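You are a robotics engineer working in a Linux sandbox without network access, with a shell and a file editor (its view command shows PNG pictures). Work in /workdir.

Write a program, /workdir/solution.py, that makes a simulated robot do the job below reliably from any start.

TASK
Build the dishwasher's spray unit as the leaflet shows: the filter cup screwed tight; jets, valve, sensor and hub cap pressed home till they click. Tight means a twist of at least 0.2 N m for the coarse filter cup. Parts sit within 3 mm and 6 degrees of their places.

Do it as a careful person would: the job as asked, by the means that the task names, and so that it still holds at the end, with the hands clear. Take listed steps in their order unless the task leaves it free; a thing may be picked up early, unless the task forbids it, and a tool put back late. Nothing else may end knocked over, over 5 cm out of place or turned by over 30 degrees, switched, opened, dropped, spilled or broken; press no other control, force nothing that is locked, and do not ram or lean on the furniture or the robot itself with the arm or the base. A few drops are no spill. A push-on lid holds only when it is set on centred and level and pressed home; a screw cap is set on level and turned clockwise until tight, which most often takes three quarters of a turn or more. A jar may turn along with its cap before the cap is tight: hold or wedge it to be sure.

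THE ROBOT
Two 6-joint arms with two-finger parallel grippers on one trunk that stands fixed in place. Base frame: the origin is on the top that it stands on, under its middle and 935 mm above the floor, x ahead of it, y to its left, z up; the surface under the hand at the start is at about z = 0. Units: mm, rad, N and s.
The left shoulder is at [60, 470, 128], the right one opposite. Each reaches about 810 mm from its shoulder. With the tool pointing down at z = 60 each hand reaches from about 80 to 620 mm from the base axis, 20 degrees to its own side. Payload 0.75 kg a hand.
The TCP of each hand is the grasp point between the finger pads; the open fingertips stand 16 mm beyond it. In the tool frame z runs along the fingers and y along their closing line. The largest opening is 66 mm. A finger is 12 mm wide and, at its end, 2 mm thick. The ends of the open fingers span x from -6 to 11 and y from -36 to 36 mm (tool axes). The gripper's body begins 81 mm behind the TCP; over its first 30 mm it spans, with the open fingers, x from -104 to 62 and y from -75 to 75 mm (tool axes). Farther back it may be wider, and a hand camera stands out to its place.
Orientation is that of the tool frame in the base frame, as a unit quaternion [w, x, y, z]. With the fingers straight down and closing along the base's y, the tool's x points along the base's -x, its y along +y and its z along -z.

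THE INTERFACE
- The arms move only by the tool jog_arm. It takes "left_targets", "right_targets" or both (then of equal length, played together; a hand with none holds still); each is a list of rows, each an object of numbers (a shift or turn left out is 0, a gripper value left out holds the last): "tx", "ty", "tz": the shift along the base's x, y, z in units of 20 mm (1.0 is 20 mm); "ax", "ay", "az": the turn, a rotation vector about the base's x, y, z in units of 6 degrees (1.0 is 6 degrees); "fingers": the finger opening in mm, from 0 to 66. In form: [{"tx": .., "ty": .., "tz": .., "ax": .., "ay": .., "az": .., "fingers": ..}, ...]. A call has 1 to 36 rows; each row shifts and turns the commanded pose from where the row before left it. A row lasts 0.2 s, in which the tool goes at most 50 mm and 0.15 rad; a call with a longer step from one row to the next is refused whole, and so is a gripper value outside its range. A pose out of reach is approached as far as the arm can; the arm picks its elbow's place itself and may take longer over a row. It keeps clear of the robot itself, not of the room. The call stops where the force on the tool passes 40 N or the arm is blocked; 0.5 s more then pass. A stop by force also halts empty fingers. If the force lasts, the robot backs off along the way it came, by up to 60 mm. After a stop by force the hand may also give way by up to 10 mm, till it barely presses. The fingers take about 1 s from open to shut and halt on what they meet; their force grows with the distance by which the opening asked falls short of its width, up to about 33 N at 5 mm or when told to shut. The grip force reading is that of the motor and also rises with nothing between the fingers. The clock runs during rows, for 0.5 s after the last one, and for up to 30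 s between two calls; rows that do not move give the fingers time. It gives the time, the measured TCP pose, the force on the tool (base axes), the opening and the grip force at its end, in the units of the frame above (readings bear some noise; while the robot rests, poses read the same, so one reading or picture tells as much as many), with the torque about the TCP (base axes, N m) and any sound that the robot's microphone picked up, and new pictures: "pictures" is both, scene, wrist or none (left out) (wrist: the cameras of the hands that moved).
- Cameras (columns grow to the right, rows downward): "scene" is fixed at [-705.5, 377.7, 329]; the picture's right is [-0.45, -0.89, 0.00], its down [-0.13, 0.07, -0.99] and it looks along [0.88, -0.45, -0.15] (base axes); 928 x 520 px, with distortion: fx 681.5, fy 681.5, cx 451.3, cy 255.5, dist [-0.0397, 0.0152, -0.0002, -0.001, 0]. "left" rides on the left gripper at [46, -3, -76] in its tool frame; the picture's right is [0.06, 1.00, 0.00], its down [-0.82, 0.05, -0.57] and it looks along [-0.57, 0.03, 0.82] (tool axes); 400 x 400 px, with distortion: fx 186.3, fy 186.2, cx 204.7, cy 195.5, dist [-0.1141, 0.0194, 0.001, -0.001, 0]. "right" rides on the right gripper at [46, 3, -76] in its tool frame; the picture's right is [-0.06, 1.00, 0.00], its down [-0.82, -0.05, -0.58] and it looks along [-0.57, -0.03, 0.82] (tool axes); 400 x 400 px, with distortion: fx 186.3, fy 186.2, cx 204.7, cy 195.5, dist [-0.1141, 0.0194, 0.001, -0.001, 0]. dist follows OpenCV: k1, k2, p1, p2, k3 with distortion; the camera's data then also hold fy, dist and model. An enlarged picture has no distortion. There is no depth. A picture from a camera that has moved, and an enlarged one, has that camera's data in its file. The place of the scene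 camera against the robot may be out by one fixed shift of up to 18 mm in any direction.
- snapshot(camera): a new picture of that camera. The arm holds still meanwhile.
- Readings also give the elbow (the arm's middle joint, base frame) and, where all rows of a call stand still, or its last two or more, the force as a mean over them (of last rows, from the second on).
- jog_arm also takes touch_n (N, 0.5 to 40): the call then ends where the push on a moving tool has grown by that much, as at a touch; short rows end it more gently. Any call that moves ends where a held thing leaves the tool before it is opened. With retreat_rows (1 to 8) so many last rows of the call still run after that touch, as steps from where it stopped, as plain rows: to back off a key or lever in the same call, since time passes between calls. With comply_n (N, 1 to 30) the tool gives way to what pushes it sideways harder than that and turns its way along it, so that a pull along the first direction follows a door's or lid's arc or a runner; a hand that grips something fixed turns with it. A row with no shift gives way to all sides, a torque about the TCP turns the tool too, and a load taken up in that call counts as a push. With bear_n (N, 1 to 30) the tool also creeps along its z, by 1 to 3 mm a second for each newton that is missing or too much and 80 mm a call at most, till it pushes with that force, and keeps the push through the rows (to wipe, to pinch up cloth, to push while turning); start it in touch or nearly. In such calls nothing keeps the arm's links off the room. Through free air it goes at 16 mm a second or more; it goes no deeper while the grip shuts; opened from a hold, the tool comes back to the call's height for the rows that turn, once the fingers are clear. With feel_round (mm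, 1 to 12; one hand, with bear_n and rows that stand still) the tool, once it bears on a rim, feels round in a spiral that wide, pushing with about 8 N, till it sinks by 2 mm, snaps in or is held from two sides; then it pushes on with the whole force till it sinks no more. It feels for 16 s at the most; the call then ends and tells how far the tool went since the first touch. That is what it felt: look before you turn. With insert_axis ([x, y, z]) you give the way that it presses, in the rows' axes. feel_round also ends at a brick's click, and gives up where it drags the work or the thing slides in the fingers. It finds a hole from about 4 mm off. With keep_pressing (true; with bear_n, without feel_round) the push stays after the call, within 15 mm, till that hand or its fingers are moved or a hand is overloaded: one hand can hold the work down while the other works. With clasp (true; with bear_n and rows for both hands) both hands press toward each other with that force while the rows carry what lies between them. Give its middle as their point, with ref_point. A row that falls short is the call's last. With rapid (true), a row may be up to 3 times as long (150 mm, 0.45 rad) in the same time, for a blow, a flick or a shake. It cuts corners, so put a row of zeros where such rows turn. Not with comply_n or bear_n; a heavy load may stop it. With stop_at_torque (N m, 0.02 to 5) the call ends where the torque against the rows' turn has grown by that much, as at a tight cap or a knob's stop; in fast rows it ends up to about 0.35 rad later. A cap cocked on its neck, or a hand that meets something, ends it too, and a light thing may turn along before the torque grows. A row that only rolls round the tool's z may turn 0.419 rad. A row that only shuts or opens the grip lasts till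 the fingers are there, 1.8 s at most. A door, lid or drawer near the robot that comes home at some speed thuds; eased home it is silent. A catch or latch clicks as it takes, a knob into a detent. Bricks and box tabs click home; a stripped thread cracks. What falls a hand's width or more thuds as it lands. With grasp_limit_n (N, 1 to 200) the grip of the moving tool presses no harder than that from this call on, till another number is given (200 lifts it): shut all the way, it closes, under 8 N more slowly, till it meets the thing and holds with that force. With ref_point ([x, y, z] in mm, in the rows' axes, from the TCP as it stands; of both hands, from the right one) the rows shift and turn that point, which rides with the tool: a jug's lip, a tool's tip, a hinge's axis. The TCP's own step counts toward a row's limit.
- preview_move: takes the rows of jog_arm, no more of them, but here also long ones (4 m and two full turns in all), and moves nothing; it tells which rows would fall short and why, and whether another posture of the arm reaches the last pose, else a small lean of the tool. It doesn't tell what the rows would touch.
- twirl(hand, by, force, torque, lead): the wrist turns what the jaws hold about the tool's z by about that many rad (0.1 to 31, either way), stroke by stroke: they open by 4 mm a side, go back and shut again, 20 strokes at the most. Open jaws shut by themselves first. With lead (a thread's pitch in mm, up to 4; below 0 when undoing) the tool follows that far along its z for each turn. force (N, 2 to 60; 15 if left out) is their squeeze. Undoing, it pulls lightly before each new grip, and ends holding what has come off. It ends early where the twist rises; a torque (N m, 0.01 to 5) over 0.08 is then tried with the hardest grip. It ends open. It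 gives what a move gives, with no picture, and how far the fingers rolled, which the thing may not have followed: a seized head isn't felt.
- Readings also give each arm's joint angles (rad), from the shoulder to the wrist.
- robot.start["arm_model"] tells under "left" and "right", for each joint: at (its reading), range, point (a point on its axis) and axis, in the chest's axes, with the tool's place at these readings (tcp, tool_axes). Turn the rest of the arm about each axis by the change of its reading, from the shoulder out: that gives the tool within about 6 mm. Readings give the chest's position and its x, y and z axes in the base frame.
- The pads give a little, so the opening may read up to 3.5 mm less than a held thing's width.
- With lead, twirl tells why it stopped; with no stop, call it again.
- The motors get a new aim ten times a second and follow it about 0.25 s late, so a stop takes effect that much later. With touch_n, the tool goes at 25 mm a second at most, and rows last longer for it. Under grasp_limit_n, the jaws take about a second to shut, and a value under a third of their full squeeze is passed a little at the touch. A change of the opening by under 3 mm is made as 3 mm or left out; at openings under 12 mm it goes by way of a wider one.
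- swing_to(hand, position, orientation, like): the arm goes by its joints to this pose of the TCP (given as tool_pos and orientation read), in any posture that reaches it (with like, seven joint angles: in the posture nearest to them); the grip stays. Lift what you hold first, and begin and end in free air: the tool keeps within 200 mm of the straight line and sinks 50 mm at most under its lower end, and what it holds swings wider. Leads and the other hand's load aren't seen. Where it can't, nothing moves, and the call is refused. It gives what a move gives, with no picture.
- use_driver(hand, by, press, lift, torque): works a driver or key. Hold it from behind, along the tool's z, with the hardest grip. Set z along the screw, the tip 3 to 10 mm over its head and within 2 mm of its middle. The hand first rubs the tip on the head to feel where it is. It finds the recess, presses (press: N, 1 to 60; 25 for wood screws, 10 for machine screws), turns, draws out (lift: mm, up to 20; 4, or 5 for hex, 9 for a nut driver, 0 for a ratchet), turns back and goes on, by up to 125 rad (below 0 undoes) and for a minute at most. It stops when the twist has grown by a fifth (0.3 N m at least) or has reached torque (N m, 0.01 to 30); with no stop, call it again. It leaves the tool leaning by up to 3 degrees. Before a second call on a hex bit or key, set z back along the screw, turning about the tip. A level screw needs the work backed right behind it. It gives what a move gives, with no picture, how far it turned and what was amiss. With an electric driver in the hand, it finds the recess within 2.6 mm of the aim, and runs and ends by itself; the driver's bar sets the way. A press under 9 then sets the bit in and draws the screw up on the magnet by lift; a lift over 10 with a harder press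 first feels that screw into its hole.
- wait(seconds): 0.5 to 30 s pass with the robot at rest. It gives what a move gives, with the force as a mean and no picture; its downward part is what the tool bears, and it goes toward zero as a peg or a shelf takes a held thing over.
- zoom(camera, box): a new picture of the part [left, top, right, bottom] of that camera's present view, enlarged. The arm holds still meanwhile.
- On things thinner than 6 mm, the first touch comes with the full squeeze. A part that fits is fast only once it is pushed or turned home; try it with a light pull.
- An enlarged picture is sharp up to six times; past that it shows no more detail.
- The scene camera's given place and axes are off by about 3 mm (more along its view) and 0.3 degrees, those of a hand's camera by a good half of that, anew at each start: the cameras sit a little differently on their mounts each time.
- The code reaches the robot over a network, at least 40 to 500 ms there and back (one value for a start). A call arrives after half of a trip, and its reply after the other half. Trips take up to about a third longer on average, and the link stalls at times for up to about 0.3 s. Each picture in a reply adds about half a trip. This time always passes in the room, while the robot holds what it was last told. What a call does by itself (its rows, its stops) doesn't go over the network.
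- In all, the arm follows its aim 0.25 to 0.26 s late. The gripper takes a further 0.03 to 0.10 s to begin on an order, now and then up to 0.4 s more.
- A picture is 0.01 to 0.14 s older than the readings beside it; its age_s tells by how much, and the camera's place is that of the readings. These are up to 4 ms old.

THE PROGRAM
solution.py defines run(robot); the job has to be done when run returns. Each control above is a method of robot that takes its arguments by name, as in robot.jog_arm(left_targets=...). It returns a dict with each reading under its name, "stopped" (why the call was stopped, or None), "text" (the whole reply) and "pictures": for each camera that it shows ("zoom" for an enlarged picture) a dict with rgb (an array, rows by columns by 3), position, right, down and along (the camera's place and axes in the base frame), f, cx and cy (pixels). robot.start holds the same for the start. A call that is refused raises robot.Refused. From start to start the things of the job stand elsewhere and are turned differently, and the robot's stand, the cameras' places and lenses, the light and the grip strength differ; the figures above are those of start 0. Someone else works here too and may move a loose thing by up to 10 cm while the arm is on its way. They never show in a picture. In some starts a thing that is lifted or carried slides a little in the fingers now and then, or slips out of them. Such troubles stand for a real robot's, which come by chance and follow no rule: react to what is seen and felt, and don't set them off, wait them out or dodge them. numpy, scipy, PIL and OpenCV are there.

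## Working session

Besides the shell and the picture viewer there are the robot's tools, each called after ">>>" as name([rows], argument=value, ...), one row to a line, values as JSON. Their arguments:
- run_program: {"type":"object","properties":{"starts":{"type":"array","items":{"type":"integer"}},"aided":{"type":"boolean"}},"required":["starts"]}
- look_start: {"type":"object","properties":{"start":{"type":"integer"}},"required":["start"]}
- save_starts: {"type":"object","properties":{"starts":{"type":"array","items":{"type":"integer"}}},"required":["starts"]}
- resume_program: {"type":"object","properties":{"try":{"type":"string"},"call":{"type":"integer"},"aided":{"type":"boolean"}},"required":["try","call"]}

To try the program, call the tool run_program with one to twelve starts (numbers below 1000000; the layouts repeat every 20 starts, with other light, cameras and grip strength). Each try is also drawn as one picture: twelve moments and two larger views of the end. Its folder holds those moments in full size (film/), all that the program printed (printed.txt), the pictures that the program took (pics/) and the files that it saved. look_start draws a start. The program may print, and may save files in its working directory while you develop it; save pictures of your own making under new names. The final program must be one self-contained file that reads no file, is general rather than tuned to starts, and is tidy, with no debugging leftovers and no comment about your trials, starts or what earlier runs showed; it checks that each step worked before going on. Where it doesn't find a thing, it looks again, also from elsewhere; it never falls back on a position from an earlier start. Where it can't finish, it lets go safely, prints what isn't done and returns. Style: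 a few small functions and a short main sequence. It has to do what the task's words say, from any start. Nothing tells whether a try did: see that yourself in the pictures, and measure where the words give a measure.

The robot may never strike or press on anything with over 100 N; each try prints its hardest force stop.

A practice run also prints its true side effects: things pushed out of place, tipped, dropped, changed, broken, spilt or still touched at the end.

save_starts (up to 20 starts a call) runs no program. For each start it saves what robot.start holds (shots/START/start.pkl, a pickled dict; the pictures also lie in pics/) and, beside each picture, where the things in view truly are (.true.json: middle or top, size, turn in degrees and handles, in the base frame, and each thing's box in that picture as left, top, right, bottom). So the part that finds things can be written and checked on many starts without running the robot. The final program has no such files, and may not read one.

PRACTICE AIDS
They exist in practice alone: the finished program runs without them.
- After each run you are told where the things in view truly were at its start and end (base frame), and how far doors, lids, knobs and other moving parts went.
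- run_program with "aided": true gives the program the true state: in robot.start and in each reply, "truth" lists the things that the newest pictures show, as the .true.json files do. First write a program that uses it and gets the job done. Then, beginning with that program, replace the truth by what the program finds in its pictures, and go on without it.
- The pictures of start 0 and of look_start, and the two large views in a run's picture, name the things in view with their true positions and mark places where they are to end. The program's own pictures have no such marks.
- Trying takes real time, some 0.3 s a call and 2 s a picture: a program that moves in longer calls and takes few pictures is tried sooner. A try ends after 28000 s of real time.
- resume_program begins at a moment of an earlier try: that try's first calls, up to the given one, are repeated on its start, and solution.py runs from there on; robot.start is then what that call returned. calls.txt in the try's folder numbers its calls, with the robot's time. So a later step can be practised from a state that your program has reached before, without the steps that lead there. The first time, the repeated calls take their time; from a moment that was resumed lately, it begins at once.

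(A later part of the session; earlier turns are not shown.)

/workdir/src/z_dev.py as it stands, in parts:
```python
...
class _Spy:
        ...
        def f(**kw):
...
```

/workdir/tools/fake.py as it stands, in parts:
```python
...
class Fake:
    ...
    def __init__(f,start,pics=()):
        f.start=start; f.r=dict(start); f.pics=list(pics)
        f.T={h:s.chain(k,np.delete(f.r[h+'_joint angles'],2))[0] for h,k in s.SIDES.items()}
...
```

```bash
cd /workdir && cat src/c_vision.py src/d_hand.py
```

```text
# ---------------------------------------------------------------- measuring in a picture

class View:
    """A picture with the camera's pose, and the pixels that the fingers leave free."""

    def __init__(self, picture, camera, blinds=()):
        self.rgb = cv2.GaussianBlur(picture['rgb'].astype(np.float32), (0, 0), 0.7)
        self.camera, self.eye = camera, camera[:3, 3]
        self.f, self.centre = picture['f'], np.array([picture['cx'], picture['cy']])
        self.lens = picture.get('dist', (0, 0, 0, 0))[:4]
        self.free = np.zeros(self.rgb.shape[:2], np.uint8)
        self.free[3:-3, 3:-3] = 1
        self.free = self.free_of(blinds)

    def free_of(self, bodies):
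        """The free pixels that none of these bodies, given by their corners, covers."""
        free = self.free.copy()
        for corners in bodies:
            corners = corners[(corners - self.eye) @ self.camera[:3, 2] > 5]
            if len(corners):
                cv2.fillConvexPoly(free, cv2.convexHull(self.pixels(corners).round().astype(np.int32)), 0)
        return free

    def pixels(self, points):
        x, y, z = np.moveaxis((points - self.eye) @ self.camera[:3, :3], -1, 0)
        x, y = x / np.maximum(z, 1), y / np.maximum(z, 1)
        (k1, k2, p1, p2), r2 = self.lens, np.minimum(x * x + y * y, 4)
        stretch = 1 + r2 * (k1 + k2 * r2) + 2 * (p2 * x + p1 * y)
        return self.f * np.stack([x * stretch + p2 * r2, y * stretch + p1 * r2], -1) + self.centre

    def sample(self, pixels, image=None):
        image = self.rgb if image is None else image
        values = cv2.remap(image, np.float32(pixels).reshape(len(pixels), -1, 2), None, cv2.INTER_LINEAR)
        return values.reshape(pixels.shape[:-1] + image.shape[2:])

    def shows(self, points):
        return self.sample(self.pixels(points), self.free) > 0

    def scale(self, point):
        """Pixels to the millimetre at that point."""
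        return self.f / max((point - self.eye) @ self.camera[:3, 2], 20)


def unhidden(view, points, things):
    """Which of the points the camera sees past the fingers and the things."""
    rays = unit(view.eye - points)
    at_feet = [((thing.at - points) @ thing.axis + 0.45) / np.maximum(rays @ thing.axis, 0.01) for thing in things]
    ways = np.c_[np.tile(np.geomspace(1.2, 130, 40), (len(points), 1)), np.clip(at_feet, 1.2, 200).T]
    ways = np.minimum(ways, norm(view.eye - points, axis=1, keepdims=True))
    return view.shows(points) & (clearance(points[:, None] + rays[:, None] * ways[..., None], things).min(1) > -0.25)


def edges(view, thing, others=()):
    """Points on the thing's visible edges (in its frame), their outward picture normals and their tints."""
    shape, found = thing.shape, []
    loops = [(solid.corners(), solid.tint, True) for solid in shape.solids if solid.tint is not None]
    if (view.eye - thing.at) @ thing.axis > shape.height:
        loops += [(points, tint, False) for points, tint in shape.rims]
    for points, tint, is_outline in loops:
        pixels = view.pixels(put(thing.pose, points))
        order = cv2.convexHull(np.float32(pixels), returnPoints=False)[:, 0]
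        order = np.r_[order, order[0]]
        way = np.r_[0, np.cumsum(norm(np.diff(pixels[order], axis=0), axis=1))]
        stops = np.linspace(0, way[-1], int(np.clip(way[-1] / 4, 16, 80)), endpoint=False)
        here, ahead, behind = (np.transpose([np.interp((stops + d) % way[-1], way, c) for c in points[order].T])
                               for d in (0, 1, -1))
        tangent = unit(view.pixels(put(thing.pose, ahead)) - view.pixels(put(thing.pose, behind)))
        found.append(np.c_[here, tangent[:, 1], -tangent[:, 0], np.tile(tint, (len(here), 1))])
    found = np.vstack(found)
    found = found[unhidden(view, put(thing.pose, found[:, :3]), [thing, *others])]
    return found[:, :3], found[:, 3:5], found[:, 5:]


def contrast(view, pixels, normals, tints, width=0.8):
    """How strongly the picture changes across the edges: toward their tint, or in any way if they have none."""
    step = view.sample(pixels - width * normals[:, None]) - view.sample(pixels + width * normals[:, None])
    plain = np.sqrt((step ** 2).mean(-1))
    strength = np.where(tints.any(1)[:, None], np.maximum((step * tints[:, None]).sum(-1), 0), plain)
    return strength * view.sample(pixels, view.free)


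def best_shift(view, pixels, normals, tints, reach):
    """The shift in the picture, within reach, that lays the edges on the most contrast."""
    stride = max(1.0, reach / 12)
    shifts = grid(*[np.arange(-np.ceil(reach / stride), np.ceil(reach / stride) + 1) * stride] * 2)
    strength = contrast(view, pixels[:, None] + shifts, normals, tints, stride)
    return shifts[np.argmax((strength / (strength + 25)).mean(0) * (1 - 0.15 * (shifts ** 2).sum(1) / reach ** 2))]


def nearest_edges(view, pixels, normals, tints, reach):
    """For each point: how far along its normal the likeliest picture edge lies, and how much that counts."""
    offsets = np.arange(-2 * reach - 1, 2 * reach + 1.01, 0.5)
    strength = contrast(view, pixels[:, None] + normals[:, None] * offsets[:, None], normals, tints)
    before, middle, after = strength[:, :-2], strength[:, 1:-1], strength[:, 2:]
    peaks = middle * (middle >= before) * (middle > after) * (before * after > 0)
    pick = np.arange(len(pixels)), np.argmax(peaks * np.exp(-0.5 * (offsets[1:-1] / reach) ** 2), 1)
    fine = 0.25 * (before - after)[pick] / np.minimum((before - 2 * middle + after)[pick], -1e-6)
    return offsets[1:-1][pick[1]] + np.clip(fine, -0.5, 0.5), peaks[pick] ** 2 / (peaks[pick] ** 2 + 36)


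@dataclass
class Fit:
    score: float = 0.0                # the share of the visible edges that the picture bears out
    pose: np.ndarray = None
    count: int = 0                    # how many edge points were visible
    certainty: np.ndarray = None      # information matrix of a step from the pose

    def __lt__(self, other):
        return self.score < other.score


def fit(view, thing, doubt, search=0.0, others=()):
    """Fits the thing's edges to the picture. doubt: the spread of its pose (6, or 6 x n); search: mm to look around."""
    doubt = np.diag(doubt) if np.ndim(doubt) == 1 else doubt
    start, state, shift = thing.pose, np.zeros(doubt.shape[1]), np.zeros(2)
    scale = view.scale(thing.middle)
    for reach in np.geomspace(np.clip(1.5 * scale, 2.5, 8), np.clip(0.3 * scale, 0.9, 2), 6):
        points, normals, tints = edges(view, thing, others)
        if len(points) < 10:
            return Fit(0.0, start)
        points = put(thing.pose, points)
        pixels = view.pixels(points)
        if search:
            shift = best_shift(view, pixels, normals, tints, search * scale)
        offsets, weights = nearest_edges(view, pixels + shift, normals, tints, reach)
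        slopes = np.transpose([((view.pixels(points + 0.1 * axis) - pixels) * normals).sum(1) / 0.1 for axis in (X, Y, Z)])
        slopes = np.c_[slopes, np.cross(points - thing.at, slopes)]
        levers, wanted, misses = slopes @ doubt, offsets + normals @ shift, offsets
        for _ in range(4):
            trust = weights / (1 + (misses / reach) ** 2) ** 2 / reach ** 2
            step = np.linalg.solve(levers.T * trust @ levers + np.eye(len(state)), levers.T * trust @ wanted - state)
            misses = wanted - levers @ step
        state, shift, search = state + step, np.zeros(2), 0
        thing = Thing(thing.shape, moved(start, doubt @ state))
    return Fit(np.mean(weights * (abs(misses) < reach)), thing.pose, len(points), slopes.T * trust @ slopes)


# ---------------------------------------------------------------- one hand

# How far the readings may be out: joint zeros, sag per N m, the camera's mount, the arm's stand.
ERROR_SPREAD = np.r_[[2 * DEG] * 6, np.multiply((0, 0.1, 0.2, 1, 1, 0), DEG), 2, 2, 2, [0.3 * DEG] * 3,
                     2, 2, 2, 0.3 * DEG, 0.3 * DEG, 0]
STIFFNESS = np.array([95, 240, 210, 50, 55, 25])                   # N m per rad
STICTION = np.array([0.0048, 0.003, 0.0098, 0.0028, 0.0028, 0.0075])  # rad that a joint stays short of its aim
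LEAD = np.array([-STICTION, STICTION])
GRIND = np.array([0, 0.0014, 0, 0, 0, 0])                          # more of that per N m of the arm's weight
DROOP = np.array([0, 0.003, 0.003, 0.02, 0.009, 0])                # rad per N m of the arm's weight
ROW_KEYS, ROW_UNITS = ('tx', 'ty', 'tz', 'ax', 'ay', 'az'), np.repeat((20, 6 * DEG), 3)
ROW_GRAIN = np.repeat((0.1, 0.01 * DEG), 3)                        # what the robot rounds a row to
PINCH = np.array([2.0, 0, 16])                                     # the point between the fingertips (tool frame)
FINGER = ((16, (-3, 7), (0, 2.5)), (-32, (-21, 19), (5, 24)), (-48, (-27, 27), (7, 28)), (-74, (-19, 19), (8, 28)))


def reading_pose(at, *axes):
    return pose(at, Rotation.from_matrix(np.transpose(axes)).as_rotvec())


def finger_blinds(opening):
    """Corners (tool frame) of what the hand hides from its camera, with a small margin."""
    finger = np.vstack([grid(np.add(xs, (-1, 1.5)), np.add(ys, (opening / 2 - 1.2, opening / 2 + 1.5)), [z + 1])
                        for z, xs, ys in FINGER])
    return [finger, finger * (1, -1, 1), grid((-19, 0), np.linspace(-75, 75, 9), (-72, -90))]


class Hand:
    """Moves one arm in true poses, making up for the errors of its readings and for its soft, sticky joints."""

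    def __init__(self, robot, bench, name):
        self.robot, self.bench, self.readings, self.name, self.side = robot, bench, bench.readings, name, SIDES[name]
        tool = reading_pose(robot.start[name + '_tool_pos'], *robot.start['arm_model'][name]['tool_axes'])
        self.picture = robot.start['pictures'][name]
        self.mount = inv(tool) @ reading_pose(*(self.picture[key] for key in ('position', 'right', 'down', 'along')))
        self.errors = np.zeros(len(ERROR_SPREAD))
        self.lead = LEAD
        self.forget_aim()
        self.home = pose((290, -400 * self.side, 230)) @ attitude(0)
        self.held = self.grasp = self.picked_at = None
        self.mishaps = []      # the poses at which a step went wrong

    def forget_aim(self):
        self.aim, self.aim_is_known = self.joints, False
        self.command = chain(self.side, self.aim)[0]

    def call(self, control, **arguments):
        try:
            reply = getattr(self.robot, control)(**arguments)
        except self.robot.Refused as refusal:
            reply = {'stopped': str(refusal), 'text': ''}
        self.readings.update(reply)
        self.bench.heard += ''.join(line for line in reply['text'].splitlines() if 'heard' in line)
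        if self.held:
            self.held.pose = self.tool @ inv(self.grasp)
        if reply['stopped']:
            for hand in self.bench.hands:
                if hand is self or hand.name + '_targets' in arguments:
                    hand.forget_aim()
            raise Trouble(reply['stopped'])
        return reply

    @property
    def joints(self):
        """The joint readings, sharpened by the finer reading of the tool's place."""
        q = np.delete(self.readings[self.name + '_joint angles'], 2)
        tool, places, axes = chain(self.side, q)
        levers = np.cross(axes, tool[:3, 3] - places).T
        return q + np.linalg.lstsq(levers, self.readings[self.name + '_tool_pos'] - tool[:3, 3], rcond=0.05)[0]

    @property
    def other(self):
        return next(hand for hand in self.bench.hands if hand is not self)

    @property
    def opening(self):
        return self.readings[self.name + '_opening']

    @property
    def tool(self):
        return self.true_pose(self.joints, self.errors)

    def above(self, tool):
        return self.tool[2, 3] - tool[2, 3]

    def true_pose(self, q, errors, torques=None):
        torques = weight_torques(self.side, q) if torques is None else torques
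        return pose(errors[18:21], errors[21:]) @ chain(self.side, q + errors[:6] + errors[6:12] * torques)[0]

    def lens(self, errors):
        return pose(errors[12:15], errors[15:18]) @ self.mount

    def joints_at(self, tool):
        """The joint readings at which the tool truly has this pose, or None if it is out of reach."""
        q = joints_for(self.side, inv(pose(self.errors[18:21], self.errors[21:])) @ tool)
        readings = q - self.errors[:6] - self.errors[6:12] * weight_torques(self.side, q)
        return readings if q[2] > LOWEST[2] and np.all((readings > LOWEST) & (readings < HIGHEST)) else None

    def aim_for(self, q, way):
        """What the motors must aim at for the joints to come to rest at q, coming that way."""
        share, weight = np.clip(0.5 + way / 0.003, 0, 1), weight_torques(self.side, q)
        return q - DROOP * weight + (2 * share - 1) * GRIND * abs(weight) + (1 - share) * self.lead[0] + share * self.lead[1]

    def swing(self, q):
        self.aim = self.aim_for(q, q - self.joints)
        self.command = chain(self.side, self.aim)[0]
        self.call('swing_to', hand=self.name, position=self.command[:3, 3].tolist(), like=np.insert(self.aim, 2, 0).tolist(),
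                  orientation=np.roll(Rotation.from_matrix(self.command[:3, :3]).as_quat(), 1).tolist())
        self.aim_is_known = True

    def rows(self, aims):
        """The rows that take the motors through these aims: one for each, or more where they lie far apart."""
        rows = []
        for aim in aims:
            number, excess = 1, 1.0
            while excess >= 1:
                number = int(np.ceil(number * excess))
                frames = [chain(self.side, q)[0] for q in np.linspace(self.aim, aim, number + 1)]
                excess = max((norm(gap(a, b).reshape(2, 3), axis=1) / (45, 0.14)).max() for a, b in zip(frames, frames[1:]))
            for frame in frames[1:]:
                step = (gap(self.command, frame) / ROW_GRAIN).round() * ROW_GRAIN
                rows.append(dict(zip(ROW_KEYS, (step / ROW_UNITS).tolist())))
                self.command = moved(self.command, step)
            self.aim = aim
        return rows

    def jog(self, aims, fingers=None, **options):
        rows = self.rows(aims)
        if fingers is not None:
            rows[0]['fingers'] = float(fingers)
        for i in range(0, len(rows), 36):
            self.call('jog_arm', **{self.name + '_targets': rows[i:i + 36]}, **options)

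    def load(self, q, force):
        """How much farther the motors must aim for the fingertips to push with this force."""
        tool, places, axes = chain(self.side, q)
        return np.cross(axes, put(tool, 20 * Z) - places) @ force / 1000 / STIFFNESS

    def follow(self, path, fingers=None):
        """Goes through these joint angles and comes to rest at the last."""
        aims, rest = [], self.joints
        for q in path:
            if q is None:
                raise Trouble('out of reach')
            aims.append(self.aim_for(q, q - rest))
            rest = np.clip(rest, q - 0.0015, q + 0.0015)
        self.jog(aims + [aims[-1], self.aim_for(q, 0)], fingers)

    def glide(self, target, stride=20, fingers=None):
        """Goes straight to the pose, at first about stride mm a row and then ever more slowly."""
        start = self.tool
        step = gap(start, target)
        number = int(2 * max(norm(step[:3]) / stride, norm(step[3:]) / 0.13)) + 2
        self.follow([self.joints_at(moved(start, (1 - left ** 2) * step)) for left in np.arange(number)[::-1] / number], fingers)

    def settle(self, target, within=0.5, tries=5, **options):
        """Glides through free air till the pose is met, learning how far the joints stay behind."""
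        for _ in range(tries):
            before = self.joints
            self.glide(target, **options)
            q = self.joints_at(target)
            went = np.array([q - before < -0.002, q - before > 0.002])
            self.lead = np.clip(self.lead + 0.15 * went * np.clip(q - self.joints, -0.005, 0.005), LEAD - 0.004, LEAD + 0.004)
            if norm(gap(self.tool, target)[:3] * (1, 1, 0.4)) < within:
                break

    def grip(self, opening, **options):
        self.jog([self.aim], opening, **options)
        return self.opening

    def look(self, points=None):
        """A picture, enlarged on these points if there are any."""
        if points is None:
            picture = self.call('snapshot', camera=self.name)['pictures'][self.name]
        else:
            pixels = View(self.picture, self.tool @ self.lens(self.errors)).pixels(points)
            half = np.clip(np.ptp(pixels, axis=0).max() / 2 + 12, 34, 199)
            middle = np.clip((pixels.min(0) + pixels.max(0)) / 2, half, 400 - half)
            box = np.r_[middle - half, middle + half].round().astype(int).tolist()
            picture = self.call('zoom', camera=self.name, box=box)['pictures']['zoom']
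        return self.view(picture, self.joints, self.opening)

    def view(self, picture, q, opening):
        tool = self.true_pose(q, self.errors)
        view = View(picture, tool @ self.lens(self.errors), [put(tool, blind) for blind in finger_blinds(opening)])
        view.hand, view.tool, view.source = self, tool, (picture, q, opening)
        return view


def calibrate(hands, sightings, sump):
    """Finds the errors of the arms' readings and the sump's place from sightings (view, fit) of the sump."""
    notes = []
    for view, found in sightings:
        spread = inv(found.certainty + 1e-6 * np.eye(6)) + np.diag([0.3] * 3 + [0.001] * 3) ** 2
        q = view.source[1]
        notes.append((view.hand, q, weight_torques(view.hand.side, q), inv(view.camera) @ found.pose,
                      np.linalg.cholesky(inv(spread)).T))

    def unpack(x):
        return moved(sump, np.r_[x[:2], 0, 0, 0, x[2] * DEG]), dict(zip(hands, x[3:].reshape(len(hands), -1) * ERROR_SPREAD))

    def misses(x):
        place, errors = unpack(x)
        return np.concatenate([weigh @ gap(place, hand.true_pose(q, errors[hand], torques) @ hand.lens(errors[hand]) @ seen)
                               for hand, q, torques, seen, weigh in notes] + [x[3:]])

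    x = np.zeros(3 + len(hands) * len(ERROR_SPREAD))
    for loss in 'linear', 'soft_l1':
        x = least_squares(misses, x, x_scale=10, loss=loss, f_scale=2, max_nfev=60).x
    place, errors = unpack(x)
    log('calibrated', float((misses(x) ** 2).sum()))
    for hand in hands:
        hand.errors = errors[hand]
    return place
```

```bash
cd /workdir && cat src/e_room.py src/f_find.py
```

```text
# ---------------------------------------------------------------- keeping clear of things

HAND_BODY = (((-74, (-19, 19), (-75, 75)), (-98, (-24, 24), (-75, 75))),                                    # rail
             ((-73, (40, 61), (-9, 9)), (-93, (30, 62), (-12, 12)), (-110, (20, 50), (-12, 12))),           # camera
             ((-97, (-104, -100), (-22, 22)), (-118, (-114, -40), (-22, 22)), (-138, (-75, -40), (-22, 22))),  # bracket
             ((-98, (-36, 32), (-40, 40)), (-140, (-38, 32), (-30, 30))))                                   # motor
ARM_BASE = Shape('arm base', [Solid(0, 100, 108), Solid(0, 190, 86)])     # as far as the robot keeps its hands off it
MAST = Shape('mast', [Solid(0, 62, 48), Solid(0, 160, 35, x=-5), Solid(0, 500, 40, x=-35)])
FIXTURES = [Thing(MAST, pose())] + [Thing(ARM_BASE, pose(shoulder(side) * (1, 1, 0))) for side in SIDES.values()]
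UNSEEN = grid(steps(100, 700, 15), steps(-700, 700, 15), [135])     # what is kept clear of until the counter is known


class Bench:
    """The two hands and all that is known to be on the counter."""

    def __init__(self, robot):
        self.readings = dict(robot.start)
        self.hands = [Hand(robot, self, name) for name in SIDES]
        self.sump, self.loose, self.heard = None, [], ''
        self.errand = None     # the hand that set out last, and where to
        self.clutter = UNSEEN
        self.daring = 0        # how much lower than it was put the clutter is taken to be

    @property
    def things(self):
        return FIXTURES + self.loose + (self.sump.family() if self.sump else [])

    def besides(self, *these):
        return [thing for thing in self.things if thing not in these]

    def fitted(self, shape):
        return next((thing for thing in self.sump.family() if thing.shape is shape), None)

    def mishaps_at(self, frame):
        return sum(norm((mishap - frame)[:2, 3]) < 30 for hand in self.hands for mishap in hand.mishaps)

    def lacks(self, shape):
        return sum(thing.shape is shape for thing in self.things) < KIT.count(shape)


@cache
def hand_points(opening):
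    """Points (tool frame) that stand for the hand, and how far each is to keep from things."""
    finger = np.vstack([cloud(FINGER[:2], 7), cloud(FINGER[1:], 14)]) + opening / 2 * Y
    points = np.vstack([finger, finger * (1, -1, 1)] + [cloud(slices, 19) for slices in HAND_BODY])
    return points, np.minimum(0.8 + 0.07 * (16 - points[:, 2]), 10)


def wide(opening):
    """The opening through which a hand looks before it works with this one."""
    return np.clip(opening + 9, 34, 66)


def link_points(side, q):
    """Points along the middle of the upper arm, and of the forearm up to the hand."""
    tool, places, _ = chain(side, q)
    return np.linspace(places[1], places[2], 12), np.vstack([np.linspace(places[2], places[4], 12), put(tool, -165 * Z)])


def strain(side, tools):
    """How awkward each pose is for the arm; infinite if it is out of reach."""
    q, tilt = joints_for(side, tools), np.arccos(np.clip(-tools[:, 2, 2], -1, 1))
    is_reached = np.all((q > LOWEST + 0.14) & (q < HIGHEST - 0.14), 1) & (q[:, 4] > 0.25) & (tilt < 60 * DEG)
    terms = tilt / 0.8, 0.5 / (q[:, 2] - 0.19), q[:, 3] / 2.5, 0.35 / (q[:, 4] + 0.01), q[:, 5] / 4
    return np.where(is_reached, np.square(terms).sum(0), np.inf)


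class Space:
    """The room that a hand has while the other one stands at a given pose, or else at home."""

    def __init__(self, hand, other_tool=None, without=(), extras=()):
        other, other_tool = hand.other, hand.other.home if other_tool is None else other_tool
        forearm = link_points(other.side, joints_for(other.side, other_tool))[1]
        self.hand, self.things = hand, [*hand.bench.besides(hand.held, *without), *extras]
        self.tree = cKDTree(np.vstack([hand.bench.clutter - hand.bench.daring * Z, put(other_tool, hand_points(20)[0])]
                                      + [forearm + 35 * way for way in (X, Y, Z, -X, -Y, -Z)]))

    def distance(self, points):
        return np.minimum(clearance(points, self.things), self.tree.query(points, distance_upper_bound=76)[0] - 6)

    def gaps(self, tool, opening):
        """How far the points of hand and forearm are from things at this pose, and how far they are to keep."""
        points, margins = hand_points(round(opening))
        points = put(tool, points)
        upper_arm, forearm = link_points(self.hand.side, joints_for(self.hand.side, tool))
        is_too_low = np.any(points[:, 2] < margins - 3 * bool(self.hand.held))
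        if is_too_low or cKDTree(np.vstack([upper_arm, forearm[:-5]])).query(points)[0].min() < 45:
            return 0 * margins, margins
        return np.r_[self.distance(points), self.distance(forearm).min() - 32], np.r_[margins, 10]

    def room(self, tool, opening):
        """How many times over the arm has the room that it needs at this pose."""
        return np.divide(*self.gaps(tool, opening)).min()

    def leeway(self, tool, opening):
        """How many mm the arm, with what it holds, has to spare at this pose."""
        hand = self.hand
        load = put(tool @ inv(hand.grasp), hand.held.shape.points) if hand.held else put(tool, [PINCH])
        return min(np.subtract(*self.gaps(tool, opening)).min(), self.distance(load).min() + 5, load[:, 2].min() + 5)

    def easiest(self, tools, opening, rise):
        """The pose, out of these, that is best reached from this far above, and what it costs."""
        strains = np.maximum(strain(self.hand.side, tools), strain(self.hand.side, pose(rise * Z) @ tools))
        for mishap in self.hand.mishaps:
            strains += 4 * (norm((tools - mishap)[:, :2, 3], axis=1) < 25) * (norm((tools - mishap)[:, :3, :3], axis=(1, 2)) < 0.25)
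        best, least = None, np.inf
        for i in np.argsort(strains):
            if strains[i] + 0.2 >= least:
                break
            room = self.room(tools[i], opening)
            if room > 1:
                room = min(room, *(self.room(up(tools[i], height), wide(opening)) for height in (rise, 75)))
            cost = strains[i] + 1.5 * max(0, 2.5 - room) ** 2
            if room > 1 and cost < least:
                best, least = tools[i], cost
        return best, least


def climb(hand, q, level):
    """Joint angles that take the tool up to that level: straight while the arm reaches, then from the shoulder."""
    tool, path = hand.true_pose(q, hand.errors), [q]
    for rise in np.arange(25, level - tool[2, 3] + 13, 25):
        q = hand.joints_at(up(tool, rise))
        path.append(q if q is not None and q[2] > 0.5 and q[4] > 0.2 else path[-1] - (0, 0.045, 0, 0, 0, 0))
    return path


def route(hand, target, opening):
    """Joint angles for the clearest way to the target: up, across (with the arm drawn in, if need be) and down."""
    space, start, end = Space(hand, hand.other.tool), hand.joints, hand.joints_at(target)
    best, least = None, np.inf

    def leeways(path, width=max(hand.opening, opening)):
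        return np.array([space.leeway(hand.true_pose(q, hand.errors), width) for q in path])

    if end is None:
        raise Trouble('out of reach')
    for via in [], [np.r_[q[0], hand.joints_at(hand.home)[1:5], q[5]] for q in (start, end)]:
        for level in (0, 90, 130, 170, 210, 250, 300):
            out, back = climb(hand, start, level), climb(hand, end, level)
            corners = [out[-1], *via, back[-1]]
            across = leeways(np.vstack([steps(a, b, (0.03, 0.03, 0.04, 0.08, 0.08, 0.12)) for a, b in zip(corners, corners[1:])]))
            risk = norm(np.maximum(18 - across, 0))
            if risk < least and across.min() > 0 and np.all(np.r_[leeways(out[2:]), leeways(back[1:], opening)] > -4):
                best, least = out + corners + back[::-1], risk
            if least == 0:
                return best
    if best is None:
        raise NoRoom('no clear way for the %s hand' % hand.name)
    return best


def travel(hand, target, opening=None, alone=True):
    """Takes the hand to the target through free air. If it is to work alone, the other hand goes home first."""
    if alone:
        park(hand.other)
    if not hand.aim_is_known:
        hand.follow(climb(hand, hand.joints, min(hand.tool[2, 3] + 60, 230)))
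        hand.swing(hand.joints)
    hand.bench.errand = hand, target
    path = route(hand, target, opening or hand.opening)
    hand.follow(path, opening)
    if norm(gap(hand.tool, target)[:3]) > 8:
        hand.follow(path[-1:])
    if norm(gap(hand.tool, target)[:3]) > 10:
        hand.forget_aim()
        raise Trouble('the %s hand did not arrive' % hand.name)


def park(hand):
    if norm(gap(hand.tool, hand.home)[:3]) > 20:
        travel(hand, hand.home, alone=False)


# ---------------------------------------------------------------- finding the things

CELL = 2.5
COUNTER = grid(steps(-20, 730, CELL), steps(-720, 560, CELL), [0]).reshape(len(steps(-20, 730, CELL)), -1, 3)


def patch(size):
    return cv2.getStructuringElement(cv2.MORPH_ELLIPSE, (int(size / CELL) | 1,) * 2)


def top_view(views, known, height, tint, floor=0):
    """A map of how much of the tint there is at that height: the median of the views that show each place."""
    layers, places = [], COUNTER + (floor + height) * Z
    bodies = [put(thing.pose, solid.corners()) for thing in known for solid in thing.shape.solids]
    bodies = [corners for corners in bodies if corners[:, 2].max() > floor + 0.5]
    for view in views:
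        near = norm(places - view.eye, axis=-1) < 1.8 * view.eye[2]
        pixels = np.full(near.shape + (2,), -1.0)
        pixels[near] = view.pixels(places[near])
        likeness = view.rgb @ tint - 2 * abs(view.rgb @ np.cross(tint, unit(np.ones(3))))
        likeness = np.float32(likeness if tint in (LIGHT, DARK) else np.maximum(likeness, 0))
        layers.append(np.where(view.sample(pixels, cv2.erode(view.free_of(bodies), None)), view.sample(pixels, likeness), np.inf))
    layers = np.sort(layers, 0)
    shown = np.isfinite(layers).sum(0)
    median = np.take_along_axis(layers, np.maximum(shown[None] - (tint is LIGHT), 0) // 2, 0)[0]
    return np.where(shown, median, np.median(median[shown > 0]))


def spots(bench, views, mark, floor, number, known):
    """The places that look most like the mark, each with its strength."""
    middle, inner, outer, tint = mark
    radii = np.hypot(*np.meshgrid(*[np.arange(-16, 17) * CELL] * 2))
    inside = (radii >= inner) & (radii <= outer)
    around = [radii < inner - 2] * (inner > 0) + [(radii > outer + 1) & (radii < outer + 8)]
    likeness = top_view(views, known, middle[2], tint, floor)
    strength = np.min([cv2.filter2D(likeness, -1, inside / inside.sum() - rest / rest.sum(), borderType=cv2.BORDER_REPLICATE)
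                       for rest in around], 0)
    if floor:
        strength *= clearance(COUNTER + floor * Z, [bench.sump]) < 2
    peaks = (strength == cv2.dilate(strength, patch(22))) & (strength > 3)
    peaks[peaks] = cKDTree(bench.clutter).query(COUNTER[peaks] + 25 * Z)[0] > 8
    return sorted(zip(strength[peaks], COUNTER[peaks] + floor * Z), key=lambda spot: -spot[0])[:number]


def resting_poses(shape, place):
    """The ways, unlike in their outline, in which a round part may rest on that place."""
    headings = () if not shape.lies else turns(6) / 2 if shape.disc else turns(20)
    return [shape.resting(place, 0)] + [shape.resting(place, heading, shape.lies) for heading in headings]


def guesses(bench, views, shape, floor=0, slack=5):
    """Where the shape's marks suggest it: for each such place its strength and the poses it may have there."""
    known = FIXTURES if shape is SUMP else bench.things
    if len(shape.marks) == 1:
        return [(strength, resting_poses(shape, place))
                for strength, place in spots(bench, views, shape.marks[0], floor, KIT.count(shape) + 2, known)]
    marks = [(np.multiply(mark[0], (1, 1, 0)), spots(bench, views, mark, floor, 25, known)) for mark in shape.marks]
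    pairs = [(min(s, t), [pose(a, (bearing(b - a) - bearing(second - first)) * Z) @ pose(-first)])
             for (first, ones), (second, others) in combinations(marks, 2)
             for s, a in ones for t, b in others if abs(norm(b - a) - norm(second - first)) < slack + 0.03 * norm(b - a)]
    return sorted(pairs, key=lambda pair: -pair[0])[:4 * shape.spins]


def sliding(thing, shift, turn, play=1.0):
    """The doubt of a resting thing's pose: it may have slid and turned; the rest is the camera's own play."""
    is_round = thing.shape.spins > 2 and abs(thing.axis[2]) > 0.9
    return shift, shift, 1.5 * play, 0.005 * play, 0.005 * play, 0 if is_round else turn


def best_fit(views, known, shape, poses):
    """The pose, out of these, that is borne out best by three of the views with a good sight of the place."""
    first = Thing(shape, poses[0])
    views = sorted(views, key=lambda view: -unhidden(view, first.points, known).mean() ** 2 / norm(first.middle - view.eye))[:5]

    def refit(view, frame, search):
        return fit(view, Thing(shape, frame), sliding(Thing(shape, frame), search, 0.2, 0.2), search, known)

    starts = sorted((refit(view, frame, 0.3 * shape.width + 2) for view in views[:2 + 2 * (len(poses) == 1)] for frame in poses), reverse=True)
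    rounds = [sorted(refit(view, start.pose, 4) for view in views)[-3:] for start in starts[:4]]
    return max(Fit(np.mean([found.score for found in fits[fits[0].count == 0:]]), max(fits).pose) for fits in rounds)


def find_parts(bench, views, shapes, floor=0):
    """Adds those of the missing parts of these shapes that the views show resting at that height."""
    for shape in dict.fromkeys(shapes):
        guessed = guesses(bench, views, shape, floor) if bench.lacks(shape) else []
        fits = [(strength, best_fit(views, bench.things, shape, poses))
                for strength, poses in guessed if strength > 0.3 * guessed[0][0]]
        for strength, found in sorted(fits, key=lambda entry: -entry[0] * entry[1].score ** 4 * 0.4 ** bench.mishaps_at(entry[1].pose)):
            part = Thing(shape, found.pose, floor)
            is_new = clearance(part.middle[None], bench.things)[0] > 3
            log('.cand', shape.name, float(strength), found.score, part.middle, is_new)
            if found.score > 0.42 and is_new and bench.lacks(shape):
                bench.loose.append(part)


def sight_sump(view, guess):
    sump, found = view.hand.bench.sump, Fit(0, guess)
    for doubt, search in ((10, 10, 10, 0.05, 0.05, 0.1), 25), ((20, 20, 20, 0.1, 0.1, 0.1), 0):
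        load = [Thing(part.shape, found.pose @ inv(sump.pose) @ part.pose) for part in sump.family()[1:]] if sump else []
        found = fit(view, Thing(SUMP, found.pose), doubt, search, load)
    return found


def find_sump(bench, views):
    """The sump's rough pose, from views that need not agree with each other."""
    fits = [sight_sump(view, poses[0]) for view in views for _, poses in guesses(bench, [view], SUMP, slack=9)]
    fits += [sight_sump(view, bench.sump.pose) for view in views if bench.sump]
    best = max(fits, key=lambda found: found.count * found.score ** 4, default=Fit())
    if best.score < 0.5:
        raise Trouble('the sump is not to be seen')
    return Thing(SUMP, best.pose).rested()


def find_clutter(views, known):
    """Points on the large light things about: a flared wire basket, and boards that lie or lean back."""
    light = top_view(views, known, 10, LIGHT)
    light *= (clearance(COUNTER, known) > 12) / np.median(light)
    filled = cv2.morphologyEx(np.uint8(light > 1.7), cv2.MORPH_CLOSE, patch(40))
    cv2.drawContours(filled, cv2.findContours(filled, cv2.RETR_EXTERNAL, cv2.CHAIN_APPROX_SIMPLE)[0], -1, 1, cv2.FILLED)
    large = filled & cv2.dilate(cv2.erode(filled, patch(140)), patch(200))
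    solid = cv2.morphologyEx(np.uint8(light > 1.5), cv2.MORPH_OPEN, patch(25))
    basket = large & (cv2.blur(large * (solid - 0.33), (81, 81)) < 0)
    slopes = 1.6 * CELL * cv2.distanceTransform(large - basket, cv2.DIST_L2, 3)
    inside = cv2.erode(large, patch(10))
    basket, heights = inside & cv2.dilate(basket, patch(160)), inside * np.maximum(slopes, 30)
    layers = [(z, (heights >= z) | cv2.dilate(basket, patch(0.27 * z)) * (z < 125)) for z in range(25, 270, 16)]
    lines = (np.indices(large.shape) % 4 == 0).sum(0)
    return np.vstack([COUNTER[layer * lines > cv2.erode(layer, None)] + z * Z for z, layer in layers])
```

```bash
cd /workdir && cat src/g_survey.py src/h_plan.py
```

```text
# ---------------------------------------------------------------- looking

STATIONS = ((240, 500), (380, 470), (470, 370), (440, 190), (360, 90), (250, 90), (140, 140), (190, 300))


def look_from(hand, tools):
    """The view from the first of these poses that the hand can take, if there is one."""
    space = Space(hand)
    for tool, cost in zip(tools, strain(hand.side, np.array(tools))):
        if cost < 4 and space.leeway(tool, 66) > 20:
            travel(hand, tool, 66)
            return [hand.look()]
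    return []


def overview(bench, heading):
    """Views of the whole counter from above."""
    return [view for hand in bench.hands for x, y in STATIONS
            for view in look_from(hand, [pose((x, -y * hand.side, z)) @ attitude(heading * hand.side) for z in (220, 190)])]


def orbit(hand, centre):
    """Views of that point with the wrist in many postures."""
    outward, views = unit((centre - shoulder(hand.side)) * (1, 1, 0)), []
    for heading, tilt in ((150, -25), (120, -45), (60, -25), (10, -25), (0, 0), (-60, -5), (-100, -30), (-150, -45)):
        facing = attitude(bearing(outward) + heading * DEG, tilt * DEG) @ pose((28, 0, -158))
        views += look_from(hand, [pose(centre - back * outward) @ facing for back in range(0, 260, 20)])
    return views


def survey(bench, heading):
    """Finds the sump, measures the arms' errors on it, and then finds all else."""
    views = overview(bench, heading)
    sump = find_sump(bench, views)
    near_views = [view for hand in bench.hands[::-1] for view in orbit(hand, put(sump, (25, 0, 60)))]
    sightings = [(view, found) for view in views + near_views
                 if (found := sight_sump(view, sump)).score > 0.7 and found.count > 100]
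    log('sightings', [view.hand.name[0] + '%d' % (found.score * 100) for view, found in sightings])
    if any(sum(view.hand is hand for view, _ in sightings) < 5 for hand in bench.hands):
        raise Trouble('the sump is not seen well enough')
    bench.sump = Thing(SUMP, calibrate(bench.hands, sightings, sump), is_home=True)
    log('sump', g6(np.eye(4), bench.sump.pose), [hand.errors[:6] / DEG for hand in bench.hands])
    views = [view.hand.view(*view.source) for view in views + near_views]
    for heading in 0.8, -0.8, None:
        bench.clutter = UNSEEN
        find_parts(bench, views, [ARM])
        bench.clutter = find_clutter(views, bench.things)
        find_parts(bench, views, KIT)
        log('found', len(bench.loose), draw_map(bench, views))
        if heading is None or not any(map(bench.lacks, KIT)):
            break
        views += overview(bench, heading)


def search(bench, heading):
    """Looks how the sump and the spray arm on it stand now, and for the missing parts, on the counter and on the sump."""
    views, arm = overview(bench, heading), bench.fitted(ARM)
    sump = find_sump(bench, views)
    log('sump again', g6(bench.sump.pose, sump))
    if abs(put(sump, SUMP.corners) - put(bench.sump.pose, SUMP.corners)).max() > 6:
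        bench.sump.move_to(sump)
    if arm:
        poses = [arm.pose @ pose(turn=angle * Z) for angle in steps(-1.5, 1.5, 0.1)]
        found = best_fit(views, bench.besides(*arm.family()), ARM, poses)
        log('arm again', found.score, g6(arm.pose, found.pose))
        arm.move_to(pose(arm.at, bearing(found.pose[:, 0]) * Z))
    for floor in 0, DECK + 1:
        find_parts(bench, views, KIT, floor)
    log('found', len(bench.loose), draw_map(bench, views))


def measure(view, thing, doubt, reach=0.0, least=0.33):
    """The pose in which the view shows the thing."""
    found = fit(view, thing, doubt, reach, view.hand.bench.besides(thing))
    log('see', thing.shape.name, found.score, found.count, g6(thing.pose, found.pose))
    if found.score < least:
        raise Trouble('the %s is not where it was' % thing.shape.name)
    return found.pose


def is_reversed(view, part):
    """Looks for the disc on the end that is taken for the top. Tells whether the other end is the likelier top."""
    shape, top = part.shape, put(part.pose, part.shape.height * Z)
    if not shape.disc or unit(view.eye - top) @ part.axis < 0.55:
        return False
    pixels, scale = view.pixels(put(part.pose, circle(0, 0, shape.height, shape.disc))), view.scale(top)
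    shifts = grid(*[steps(-1.5, 1.5, 0.15) * scale] * 2)
    strength = contrast(view, pixels[:, None] + shifts, unit(pixels - pixels.mean(0)), np.zeros((len(pixels), 3)), 0.25 * scale)
    clearness = np.log(np.median(strength, 0).max() / (np.percentile(strength, 30) + 0.3) + 0.1)
    part.sureness = min(part.sureness + (clearness - 1.07) * (1 if part.is_lying else 3), 1.2)
    log('disc', shape.name, float(clearness), float(part.sureness), 'lying' if part.is_lying else 'up', 'facing', unit(view.eye - top) @ part.axis, crop(view, top))
    return part.sureness < 0


def examine(hand, part):
    """Measures a loose part from close by. Returns its pose as this hand sees it."""
    shape, others = part.shape, hand.bench.besides(part)
    view = hand.look(np.vstack([part.points + offset for offset in circle(0, 0, 0, 9)[::9]]))
    found = fit(view, part, sliding(part, 5, 0.15, 0.6), 8, others)
    if found.score < 0.6:
        poses = [part.pose] + (resting_poses(shape, (*part.middle[:2], part.floor)) if shape.lies else [])
        found = best_fit([view], others, shape, poses)
    rested = Thing(shape, Thing(shape, found.pose, part.floor).rested())
    part.pose = moved(rested.pose, Thing(shape, found.pose).middle - rested.middle)
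    hand.bench.loose.remove(part)
    part.pose = seen = measure(view, part, sliding(part, 3, 0.1, 0.1), least=0.47)
    hand.bench.loose.append(part)
    if is_reversed(view, part):
        part.reverse()
    part.pose = part.rested()
    return seen


def in_hand(view, part, others):
    """The fit of a held part. It may have slid, but it counts as tipped only where nothing else fits."""
    axes, lever = view.tool[:3, :3], part.at - put(view.tool, PINCH)
    doubt = np.block([[axes, np.cross(axes.T, lever).T], [0 * axes, axes]]) * (1.5, 1, 1.2, 0.01, 0.015, 0.015)

    def tipped(angle, reach=3):
        start = view.tool @ pose(PINCH, angle * Y) @ pose(-PINCH) @ inv(view.tool) @ part.pose
        return fit(view, Thing(part.shape, start), doubt, reach, others)

    found = clearly_better(tipped(0, 0), tipped(0), 0.05)
    return found if found.score > 0.45 else clearly_better(found, max(tipped(0, 7), *map(tipped, steps(-0.3, 0.3, 0.1))), 0.2)


def clearly_better(usual, rival, margin):
    return rival if rival.score > usual.score + margin else usual


def check_grasp(hand):
    """Measures how the part sits in the fingers. Tells whether its top is at the end that was taken for it."""
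    part, view = hand.held, hand.look(hand.held.points)
    found = in_hand(view, part, hand.bench.besides(part))
    log('see', part.shape.name, found.score, found.count)
    if found.score < 0.3:
        raise Trouble('the %s is not as it was in the fingers' % part.shape.name)
    part.pose = found.pose
    log('  in hand', g6(inv(hand.grasp), inv(view.tool) @ part.pose))
    was_wrong = is_reversed(view, part)
    if was_wrong:
        part.reverse()
        hand.picked_at = hand.picked_at @ part.shape.flip
    hand.grasp = inv(part.pose) @ view.tool
    return not was_wrong


def sight_arm(hand, least):
    """The mounted spray arm's pose as this hand sees it. It may have swung on its hub."""
    arm = hand.bench.fitted(ARM)
    seen = measure(hand.look(), arm, (1.5, 1.5, 1, 0.02, 0.02, 0.08), 10, least)
    arm.move_to(pose(arm.at, bearing(seen[:, 0]) * Z))
    return seen


def sight_guide(hand, shape, spot):
    """The pose of a fitted thing as this hand sees it round that spot of it."""
    bench, guide = hand.bench, hand.bench.fitted(shape)
    if shape is ARM:
        try:
            seen = sight_arm(hand, 0.47)
        except Trouble:     # the hand may hide nearly all of it
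            seen = measure(hand.look(put(guide.pose, circle(*spot, 35))), guide, (2, 2, 1, 0.002, 0.002, 0.002), 5, 0.42)
    else:
        is_covered = hand.held and hand.held.shape is STRAINER
        sump = measure(hand.look(), bench.sump, (3, 3, 1.5, 0.004, 0.004, 0.003 if is_covered else 0.04), 8)
        seen = sump @ inv(bench.sump.pose) @ guide.pose
        bench.sump.move_to(Thing(SUMP, sump).rested())
    view = hand.look(put(seen, circle(*spot, 35)))
    close = fit(view, Thing(shape, seen), (0.8, 0.8, 0.8, 0.002, 0.002, 0.002), 0, bench.besides(guide))
    log('close', shape.name, close.score, close.count, g6(seen, close.pose))
    return close.pose if close.score > 0.4 else seen


# ---------------------------------------------------------------- choosing how to take things

RISE = 30     # how far above its work a hand stops to look


@dataclass(eq=False)
class Seat:
    shape: Shape
    guide: Shape        # what the part goes into or onto
    at: tuple           # where its foot comes to rest, in the guide's frame
    mouth: float        # how far above that it first meets the guide
    fit: str = 'loose'  # or 'click', 'tight' or 'screw'
    ledges: tuple = ()  # further heights at which it may catch

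    def frame(self, guide_pose):
        """The part's upright pose in this seat."""
        return pose(put(guide_pose, self.at), bearing(guide_pose[:, 0]) * Z)


# In the leaflet's order.
SEATS = [Seat(SENSOR, SUMP, (*SENSOR_PORT, 45.2), 6.8, 'click'), Seat(VALVE, SUMP, (*VALVE_PORT, 45.2), 6.8, 'click'),
         Seat(TUBE, SUMP, (WELL, 0, 11.7), 32.3), Seat(STRAINER, SUMP, (0, 0, 44.5), 90.5, ledges=(37.5, 14.2)),
         Seat(CUP, TUBE, (0, 0, 4.7), 42.3, 'screw'),
         Seat(SEAL, SUMP, (0, 0, 82), 53, 'tight'), Seat(BEARING, SUMP, (0, 0, 90.3), 44.7), Seat(ARM, SUMP, (0, 0, 100.5), 34.5),
         Seat(THRUST, SUMP, (0, 0, 118.5), 16.5), Seat(CAP, SUMP, (0, 0, 126.5), 8.5, 'click'),
         *(Seat(WASH_JET, ARM, (x, 0, 13), 5.3, 'click') for x in INNER_SOCKETS),
         *(Seat(DRIVE_JET, ARM, (x, 0, 13), 5.3, 'click') for x in END_SOCKETS)]


def free_seats(bench):
    return [seat for seat in SEATS if all(thing.seat is not seat for thing in bench.things)]


@dataclass(eq=False)
class Hold:
    hand: Hand
    grasp: np.ndarray     # the tool's pose in the part's frame

    def tools(self, thing):
        """The tool poses in which the hold fits the thing where it is."""
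        return thing.pose @ spins(thing.shape.spins) @ self.grasp


def grasp_at(point, slant, bite, heading=0.0):
    return pose(point) @ attitude(heading, -slant * DEG) @ pose(bite * Z - PINCH)


def grasps(shape):
    """The firm ways to hold a part: from its top, and ever more from its side."""
    firm = [grasp_at(shape.grip, slant, shape.bite - 2.5 * abs(np.sin(2 * slant * DEG)), heading)
            for slant in ((0, 20, 33, 39, 45, 52, 65, 90, 110, -90) if shape.lies else (0, 18, 33))
            for heading in turns(1 + (shape.spins == 1))]
    return firm + [shape.flip @ grasp_at(shape.grip, 45, 2.8)] * bool(shape.disc)


def cramped_grasps(shape):
    """More ways to get a peg out of a tight place: with the very fingertips, across it or from end to end."""
    middle = shape.height / 2 * Z
    level = [grasp_at(middle, side * slant, 2.5) for slant in range(50, 131, 10) for side in (1, -1)]
    level.append(pose(middle, np.pi / 2 * X) @ pose(2.5 * Z - PINCH))
    return [pose(turn=roll * DEG * Z) @ grasp for grasp in level for roll in (0, 7.5, -7.5) if shape.disc]


def touches(point, leans=(0, 18, 33, 45)):
    """Tool poses in which the fingertips, upright or leaning, touch this point from above."""
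    return np.vstack([pose(point) @ spins(16) @ attitude(0, -lean * DEG) @ pose(5 * (lean > 0) * X - PINCH)
                      for lean in leans])


def prop_spot(arm, seat):
    """Where the spray arm is to be held down while a jet is pressed into this seat: at its other end."""
    end = END_SOCKETS[seat.at[0] < 0]
    return end, 0, 32.5 if any(jet.seat.at[0] == end for jet in arm.bears) else 13.5


def prop_pose(hand, seat):
    arm = hand.bench.fitted(ARM)
    return Space(hand).easiest(touches(put(arm.pose, prop_spot(arm, seat)) + 10 * Z), 0, RISE)


def space_at(hand, seat, part):
    """The room for a hand that works at this seat, and what the other hand's help there costs."""
    prop, cost = prop_pose(hand.other, seat) if seat and seat.guide is ARM else (None, 0)
    return Space(hand, prop, [part]), cost


def resting_places(bench, part):
    """The part as it could be set down on the free places of the counter."""
    shape, places = part.shape, grid(steps(110, 470, 45), steps(-360, 360, 45), [0])
    columns = places[:, None] + steps(0, 120, 20)[:, None] * Z
    is_free = Space(bench.hands[0], without=[part]).distance(columns).min(1) > shape.width / 2 + 30
    attitudes = [(0, 0)] + [(heading, shape.lies) for heading in turns(12) if shape.lies]
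    return [Thing(shape, shape.resting(place, *angles)) for place in places[is_free] for angles in attitudes
            if shape.spins > 2]


def stays_in_reach(bench, part, place):
    """Whether the part, if left in this place, can still be taken with ease once the spray arm is on."""
    top_works = Thing(TOP_WORKS, bench.sump.pose)
    for hand in bench.hands:
        space = Space(hand, without=[part], extras=[top_works])
        if any(space.easiest(Hold(hand, grasp).tools(place), part.shape.gape(grasp), RISE)[1] < 2.5 for grasp in grasps(part.shape)):
            return True
    return False


def plan(bench, part, starts, goals):
    """The cheapest chain of holds and resting places that takes the part from one of the starts to one of the goals."""
    holds = [Hold(hand, grasp) for hand in bench.hands for grasp in grasps(part.shape)]
    makeshifts = [Hold(hand, grasp) for hand in bench.hands for grasp in cramped_grasps(part.shape)]
    places, spaces = goals + resting_places(bench, part), cache(lambda hand, seat: space_at(hand, seat, part))
    tickets, reached = count(), set()
    queue = [(0, next(tickets), None, [start]) for start in starts]
    while queue:
        cost, _, unchecked, chain_so_far = heappop(queue)
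        last = chain_so_far[-1]
        if last in reached or cost == np.inf:
            continue
        if unchecked:
            hold, place, estimate = unchecked
            space, help_cost = spaces(hold.hand, place.seat)
            rise = RISE + (place.seat.mouth if place.seat else 0)
            cost += help_cost + space.easiest(hold.tools(place), part.shape.gape(hold.grasp), rise)[1] - estimate
            heappush(queue, (cost, next(tickets), None, chain_so_far))
        elif last in goals:
            log('plan', part.shape.name, float(cost), tell(chain_so_far))
            return chain_so_far
        else:
            reached.add(last)
            for following in set(places if isinstance(last, Hold) else holds + makeshifts * (last in starts)) - reached:
                hold, place = (last, following) if isinstance(last, Hold) else (following, last)
                estimate = strain(hold.hand.side, hold.tools(place)).min()
                detour = 7 * (place not in goals) if following is place else 12 * (hold not in holds)
                heappush(queue, (cost + estimate + detour, next(tickets), (hold, place, estimate), chain_so_far + [following]))
    raise NoRoom('no way to take the %s to its place' % part.shape.name)
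```

```bash
cd /workdir && python3 - <<'E'
p='tools/fake.py'; s=open(p).read()
s=s.replace("f.start=start; f.r=dict(start); f.pics=list(pics)","f.start=start; f.r=dict(start,left_gripper_force=33,right_gripper_force=33); f.pics=list(pics)")
open(p,'w').write(s)
E
time ./smoke 028_start47 028_start40
```

```text
The spray unit is built.
The spray unit is built.
# 028_start47
 560 1142.4 END real 152 cpu 151
# 028_start40
 590 1217.4 END real 163 cpu 161
real	2m44.198s
user	5m12.102s
sys	0m0.256s
```

```bash
cd /workdir && bash build.sh /workdir/runs/028_start47/s0603.pkl; echo "STEPS=1" >> solution.py; tail -3 solution.py; cat build.sh; ./rg 028_start47 585 615 | cut -c1-170 | head -60
```

```text
    finally:
        log('END real %.0f cpu %.0f' % (_time.time() - t, _time.process_time())); _pickle.dump(_Dev.calls, open('calls.pkl', 'wb'))
STEPS=1
# build.sh [checkpoint.pkl]
cd /workdir; (cat src/[a-w]_*.py; [ -n "$1" ] && echo "RESUME='$(realpath $1)'"; cat src/z_dev.py) > solution.py; python3 -m py_compile solution.py
585 lower 2.30 [-0.7 -0.2 2.5 0.2 0.1 0.1] [-1.9, -0.7, -1.5]
586 push 3 [-0.3 -0.3 2.1 0.1 -0.1 0.1] [1.3, 0.5, 2.4] [0 -0.1 0.1] [-0.8, 1.2, 0.1]
587 push 6 [0 -0.2 1.7 0 -0.3 0.1] [0.3, 0.8, 5.2] [0.4 -0.1 0 ] [-1.8, 1.3, 0.1]
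588 push 9 [0.5 -0.1 0.9 -0.1 -0.5 0 ] [-1.7, -1.4, 6.9] [0 -0.1 -0.3] [-0.6, 0.1, 1.6]
589 push 12 [1 0 0.4 -0.1 -0.7 0 ] [-3.5, -2.4, 10.6] [-0.5 -0.1 -0.3] [-1.9, 0.6, 3.9]
590 push 15 [0.9 0.2 -0.3 -0.1 -0.7 0 ] [-2.2, -1.6, 14.1] [-0.5 -0.1 -0.3] [0.0, 0.2, 7.1]
591 push 18 [1 0.1 -0.7 -0.2 -0.7 0 ] [-3.4, -3.1, 17.6] [-0.5 0.1 0.4] [-0.8, 2.2, 7.5]
592 push 21 [2 0 -1.6 -0.4 -0.9 -0.2] [0.2, -1.4, 20.7] [-1.2 -0.1 -0.1] [-1.5, 0.7, 9.0]
593 push 24 [2.3 0 -2 -0.4 -1 -0.2] [-1.0, -0.7, 26.0] [-1.3 -0.1 0.1] [0.4, -1.0, 13.5]
594 push 27 [2.3 0 -2 -0.3 -1.1 -0.2] [-0.8, -1.1, 28.9] [-1.5 0 -0.1] [-1.5, 0.3, 12.8]
595 push 30 [5 -0.2 -5.9 -0.6 -1.8 -0.4] [0.8, 0.6, 29.5] [-1.3 0.1 -0.8] [0.1, -2.2, 16.0]
597 see wash jet 0.50 37
597 in hand [1.4 -0.2 0.4 0 0 0 ]
597 disc wash jet [2.9 3 3.8 3.5] [] facing 0.89 
598 see spray arm 0.60 102 [1.2 1.4 -1.5 0 0.7 0.7]
599 close spray arm 0.77 91 [0.1 0.6 -0.4 0 0 0 ]
603 FITTED wash jet False 0.40 95 [-0.3 -0.3 0.1 -3.7 12.4 -0.2] guide 0.38 60 [0.8 0.4 -0.1]
603 === step cpu 94
606 see spray arm 0.78 141 [0.8 0.9 -2 -0.4 0.2 -0.1]
607 close spray arm 0.83 196 [0.3 0.5 1.5 0.1 0 0.1]
612 prop left [0.3 -1 -0.3 -0.2 -0.1 0 ]
614 see spray arm 0.66 113 [-0.2 2 -0.3 1 0.3 0.8]
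615 close spray arm 0.74 214 [0.3 0.7 0.5 0 0 -0.2]
```

```bash
cd /workdir && grep -n "RESUME=" solution.py; tail -1 solution.py; ls runs | tail -3
```

```text
1695:RESUME='/workdir/runs/028_start47/s0603.pkl'
STEPS=1
028_start45
028_start46
028_start47
```

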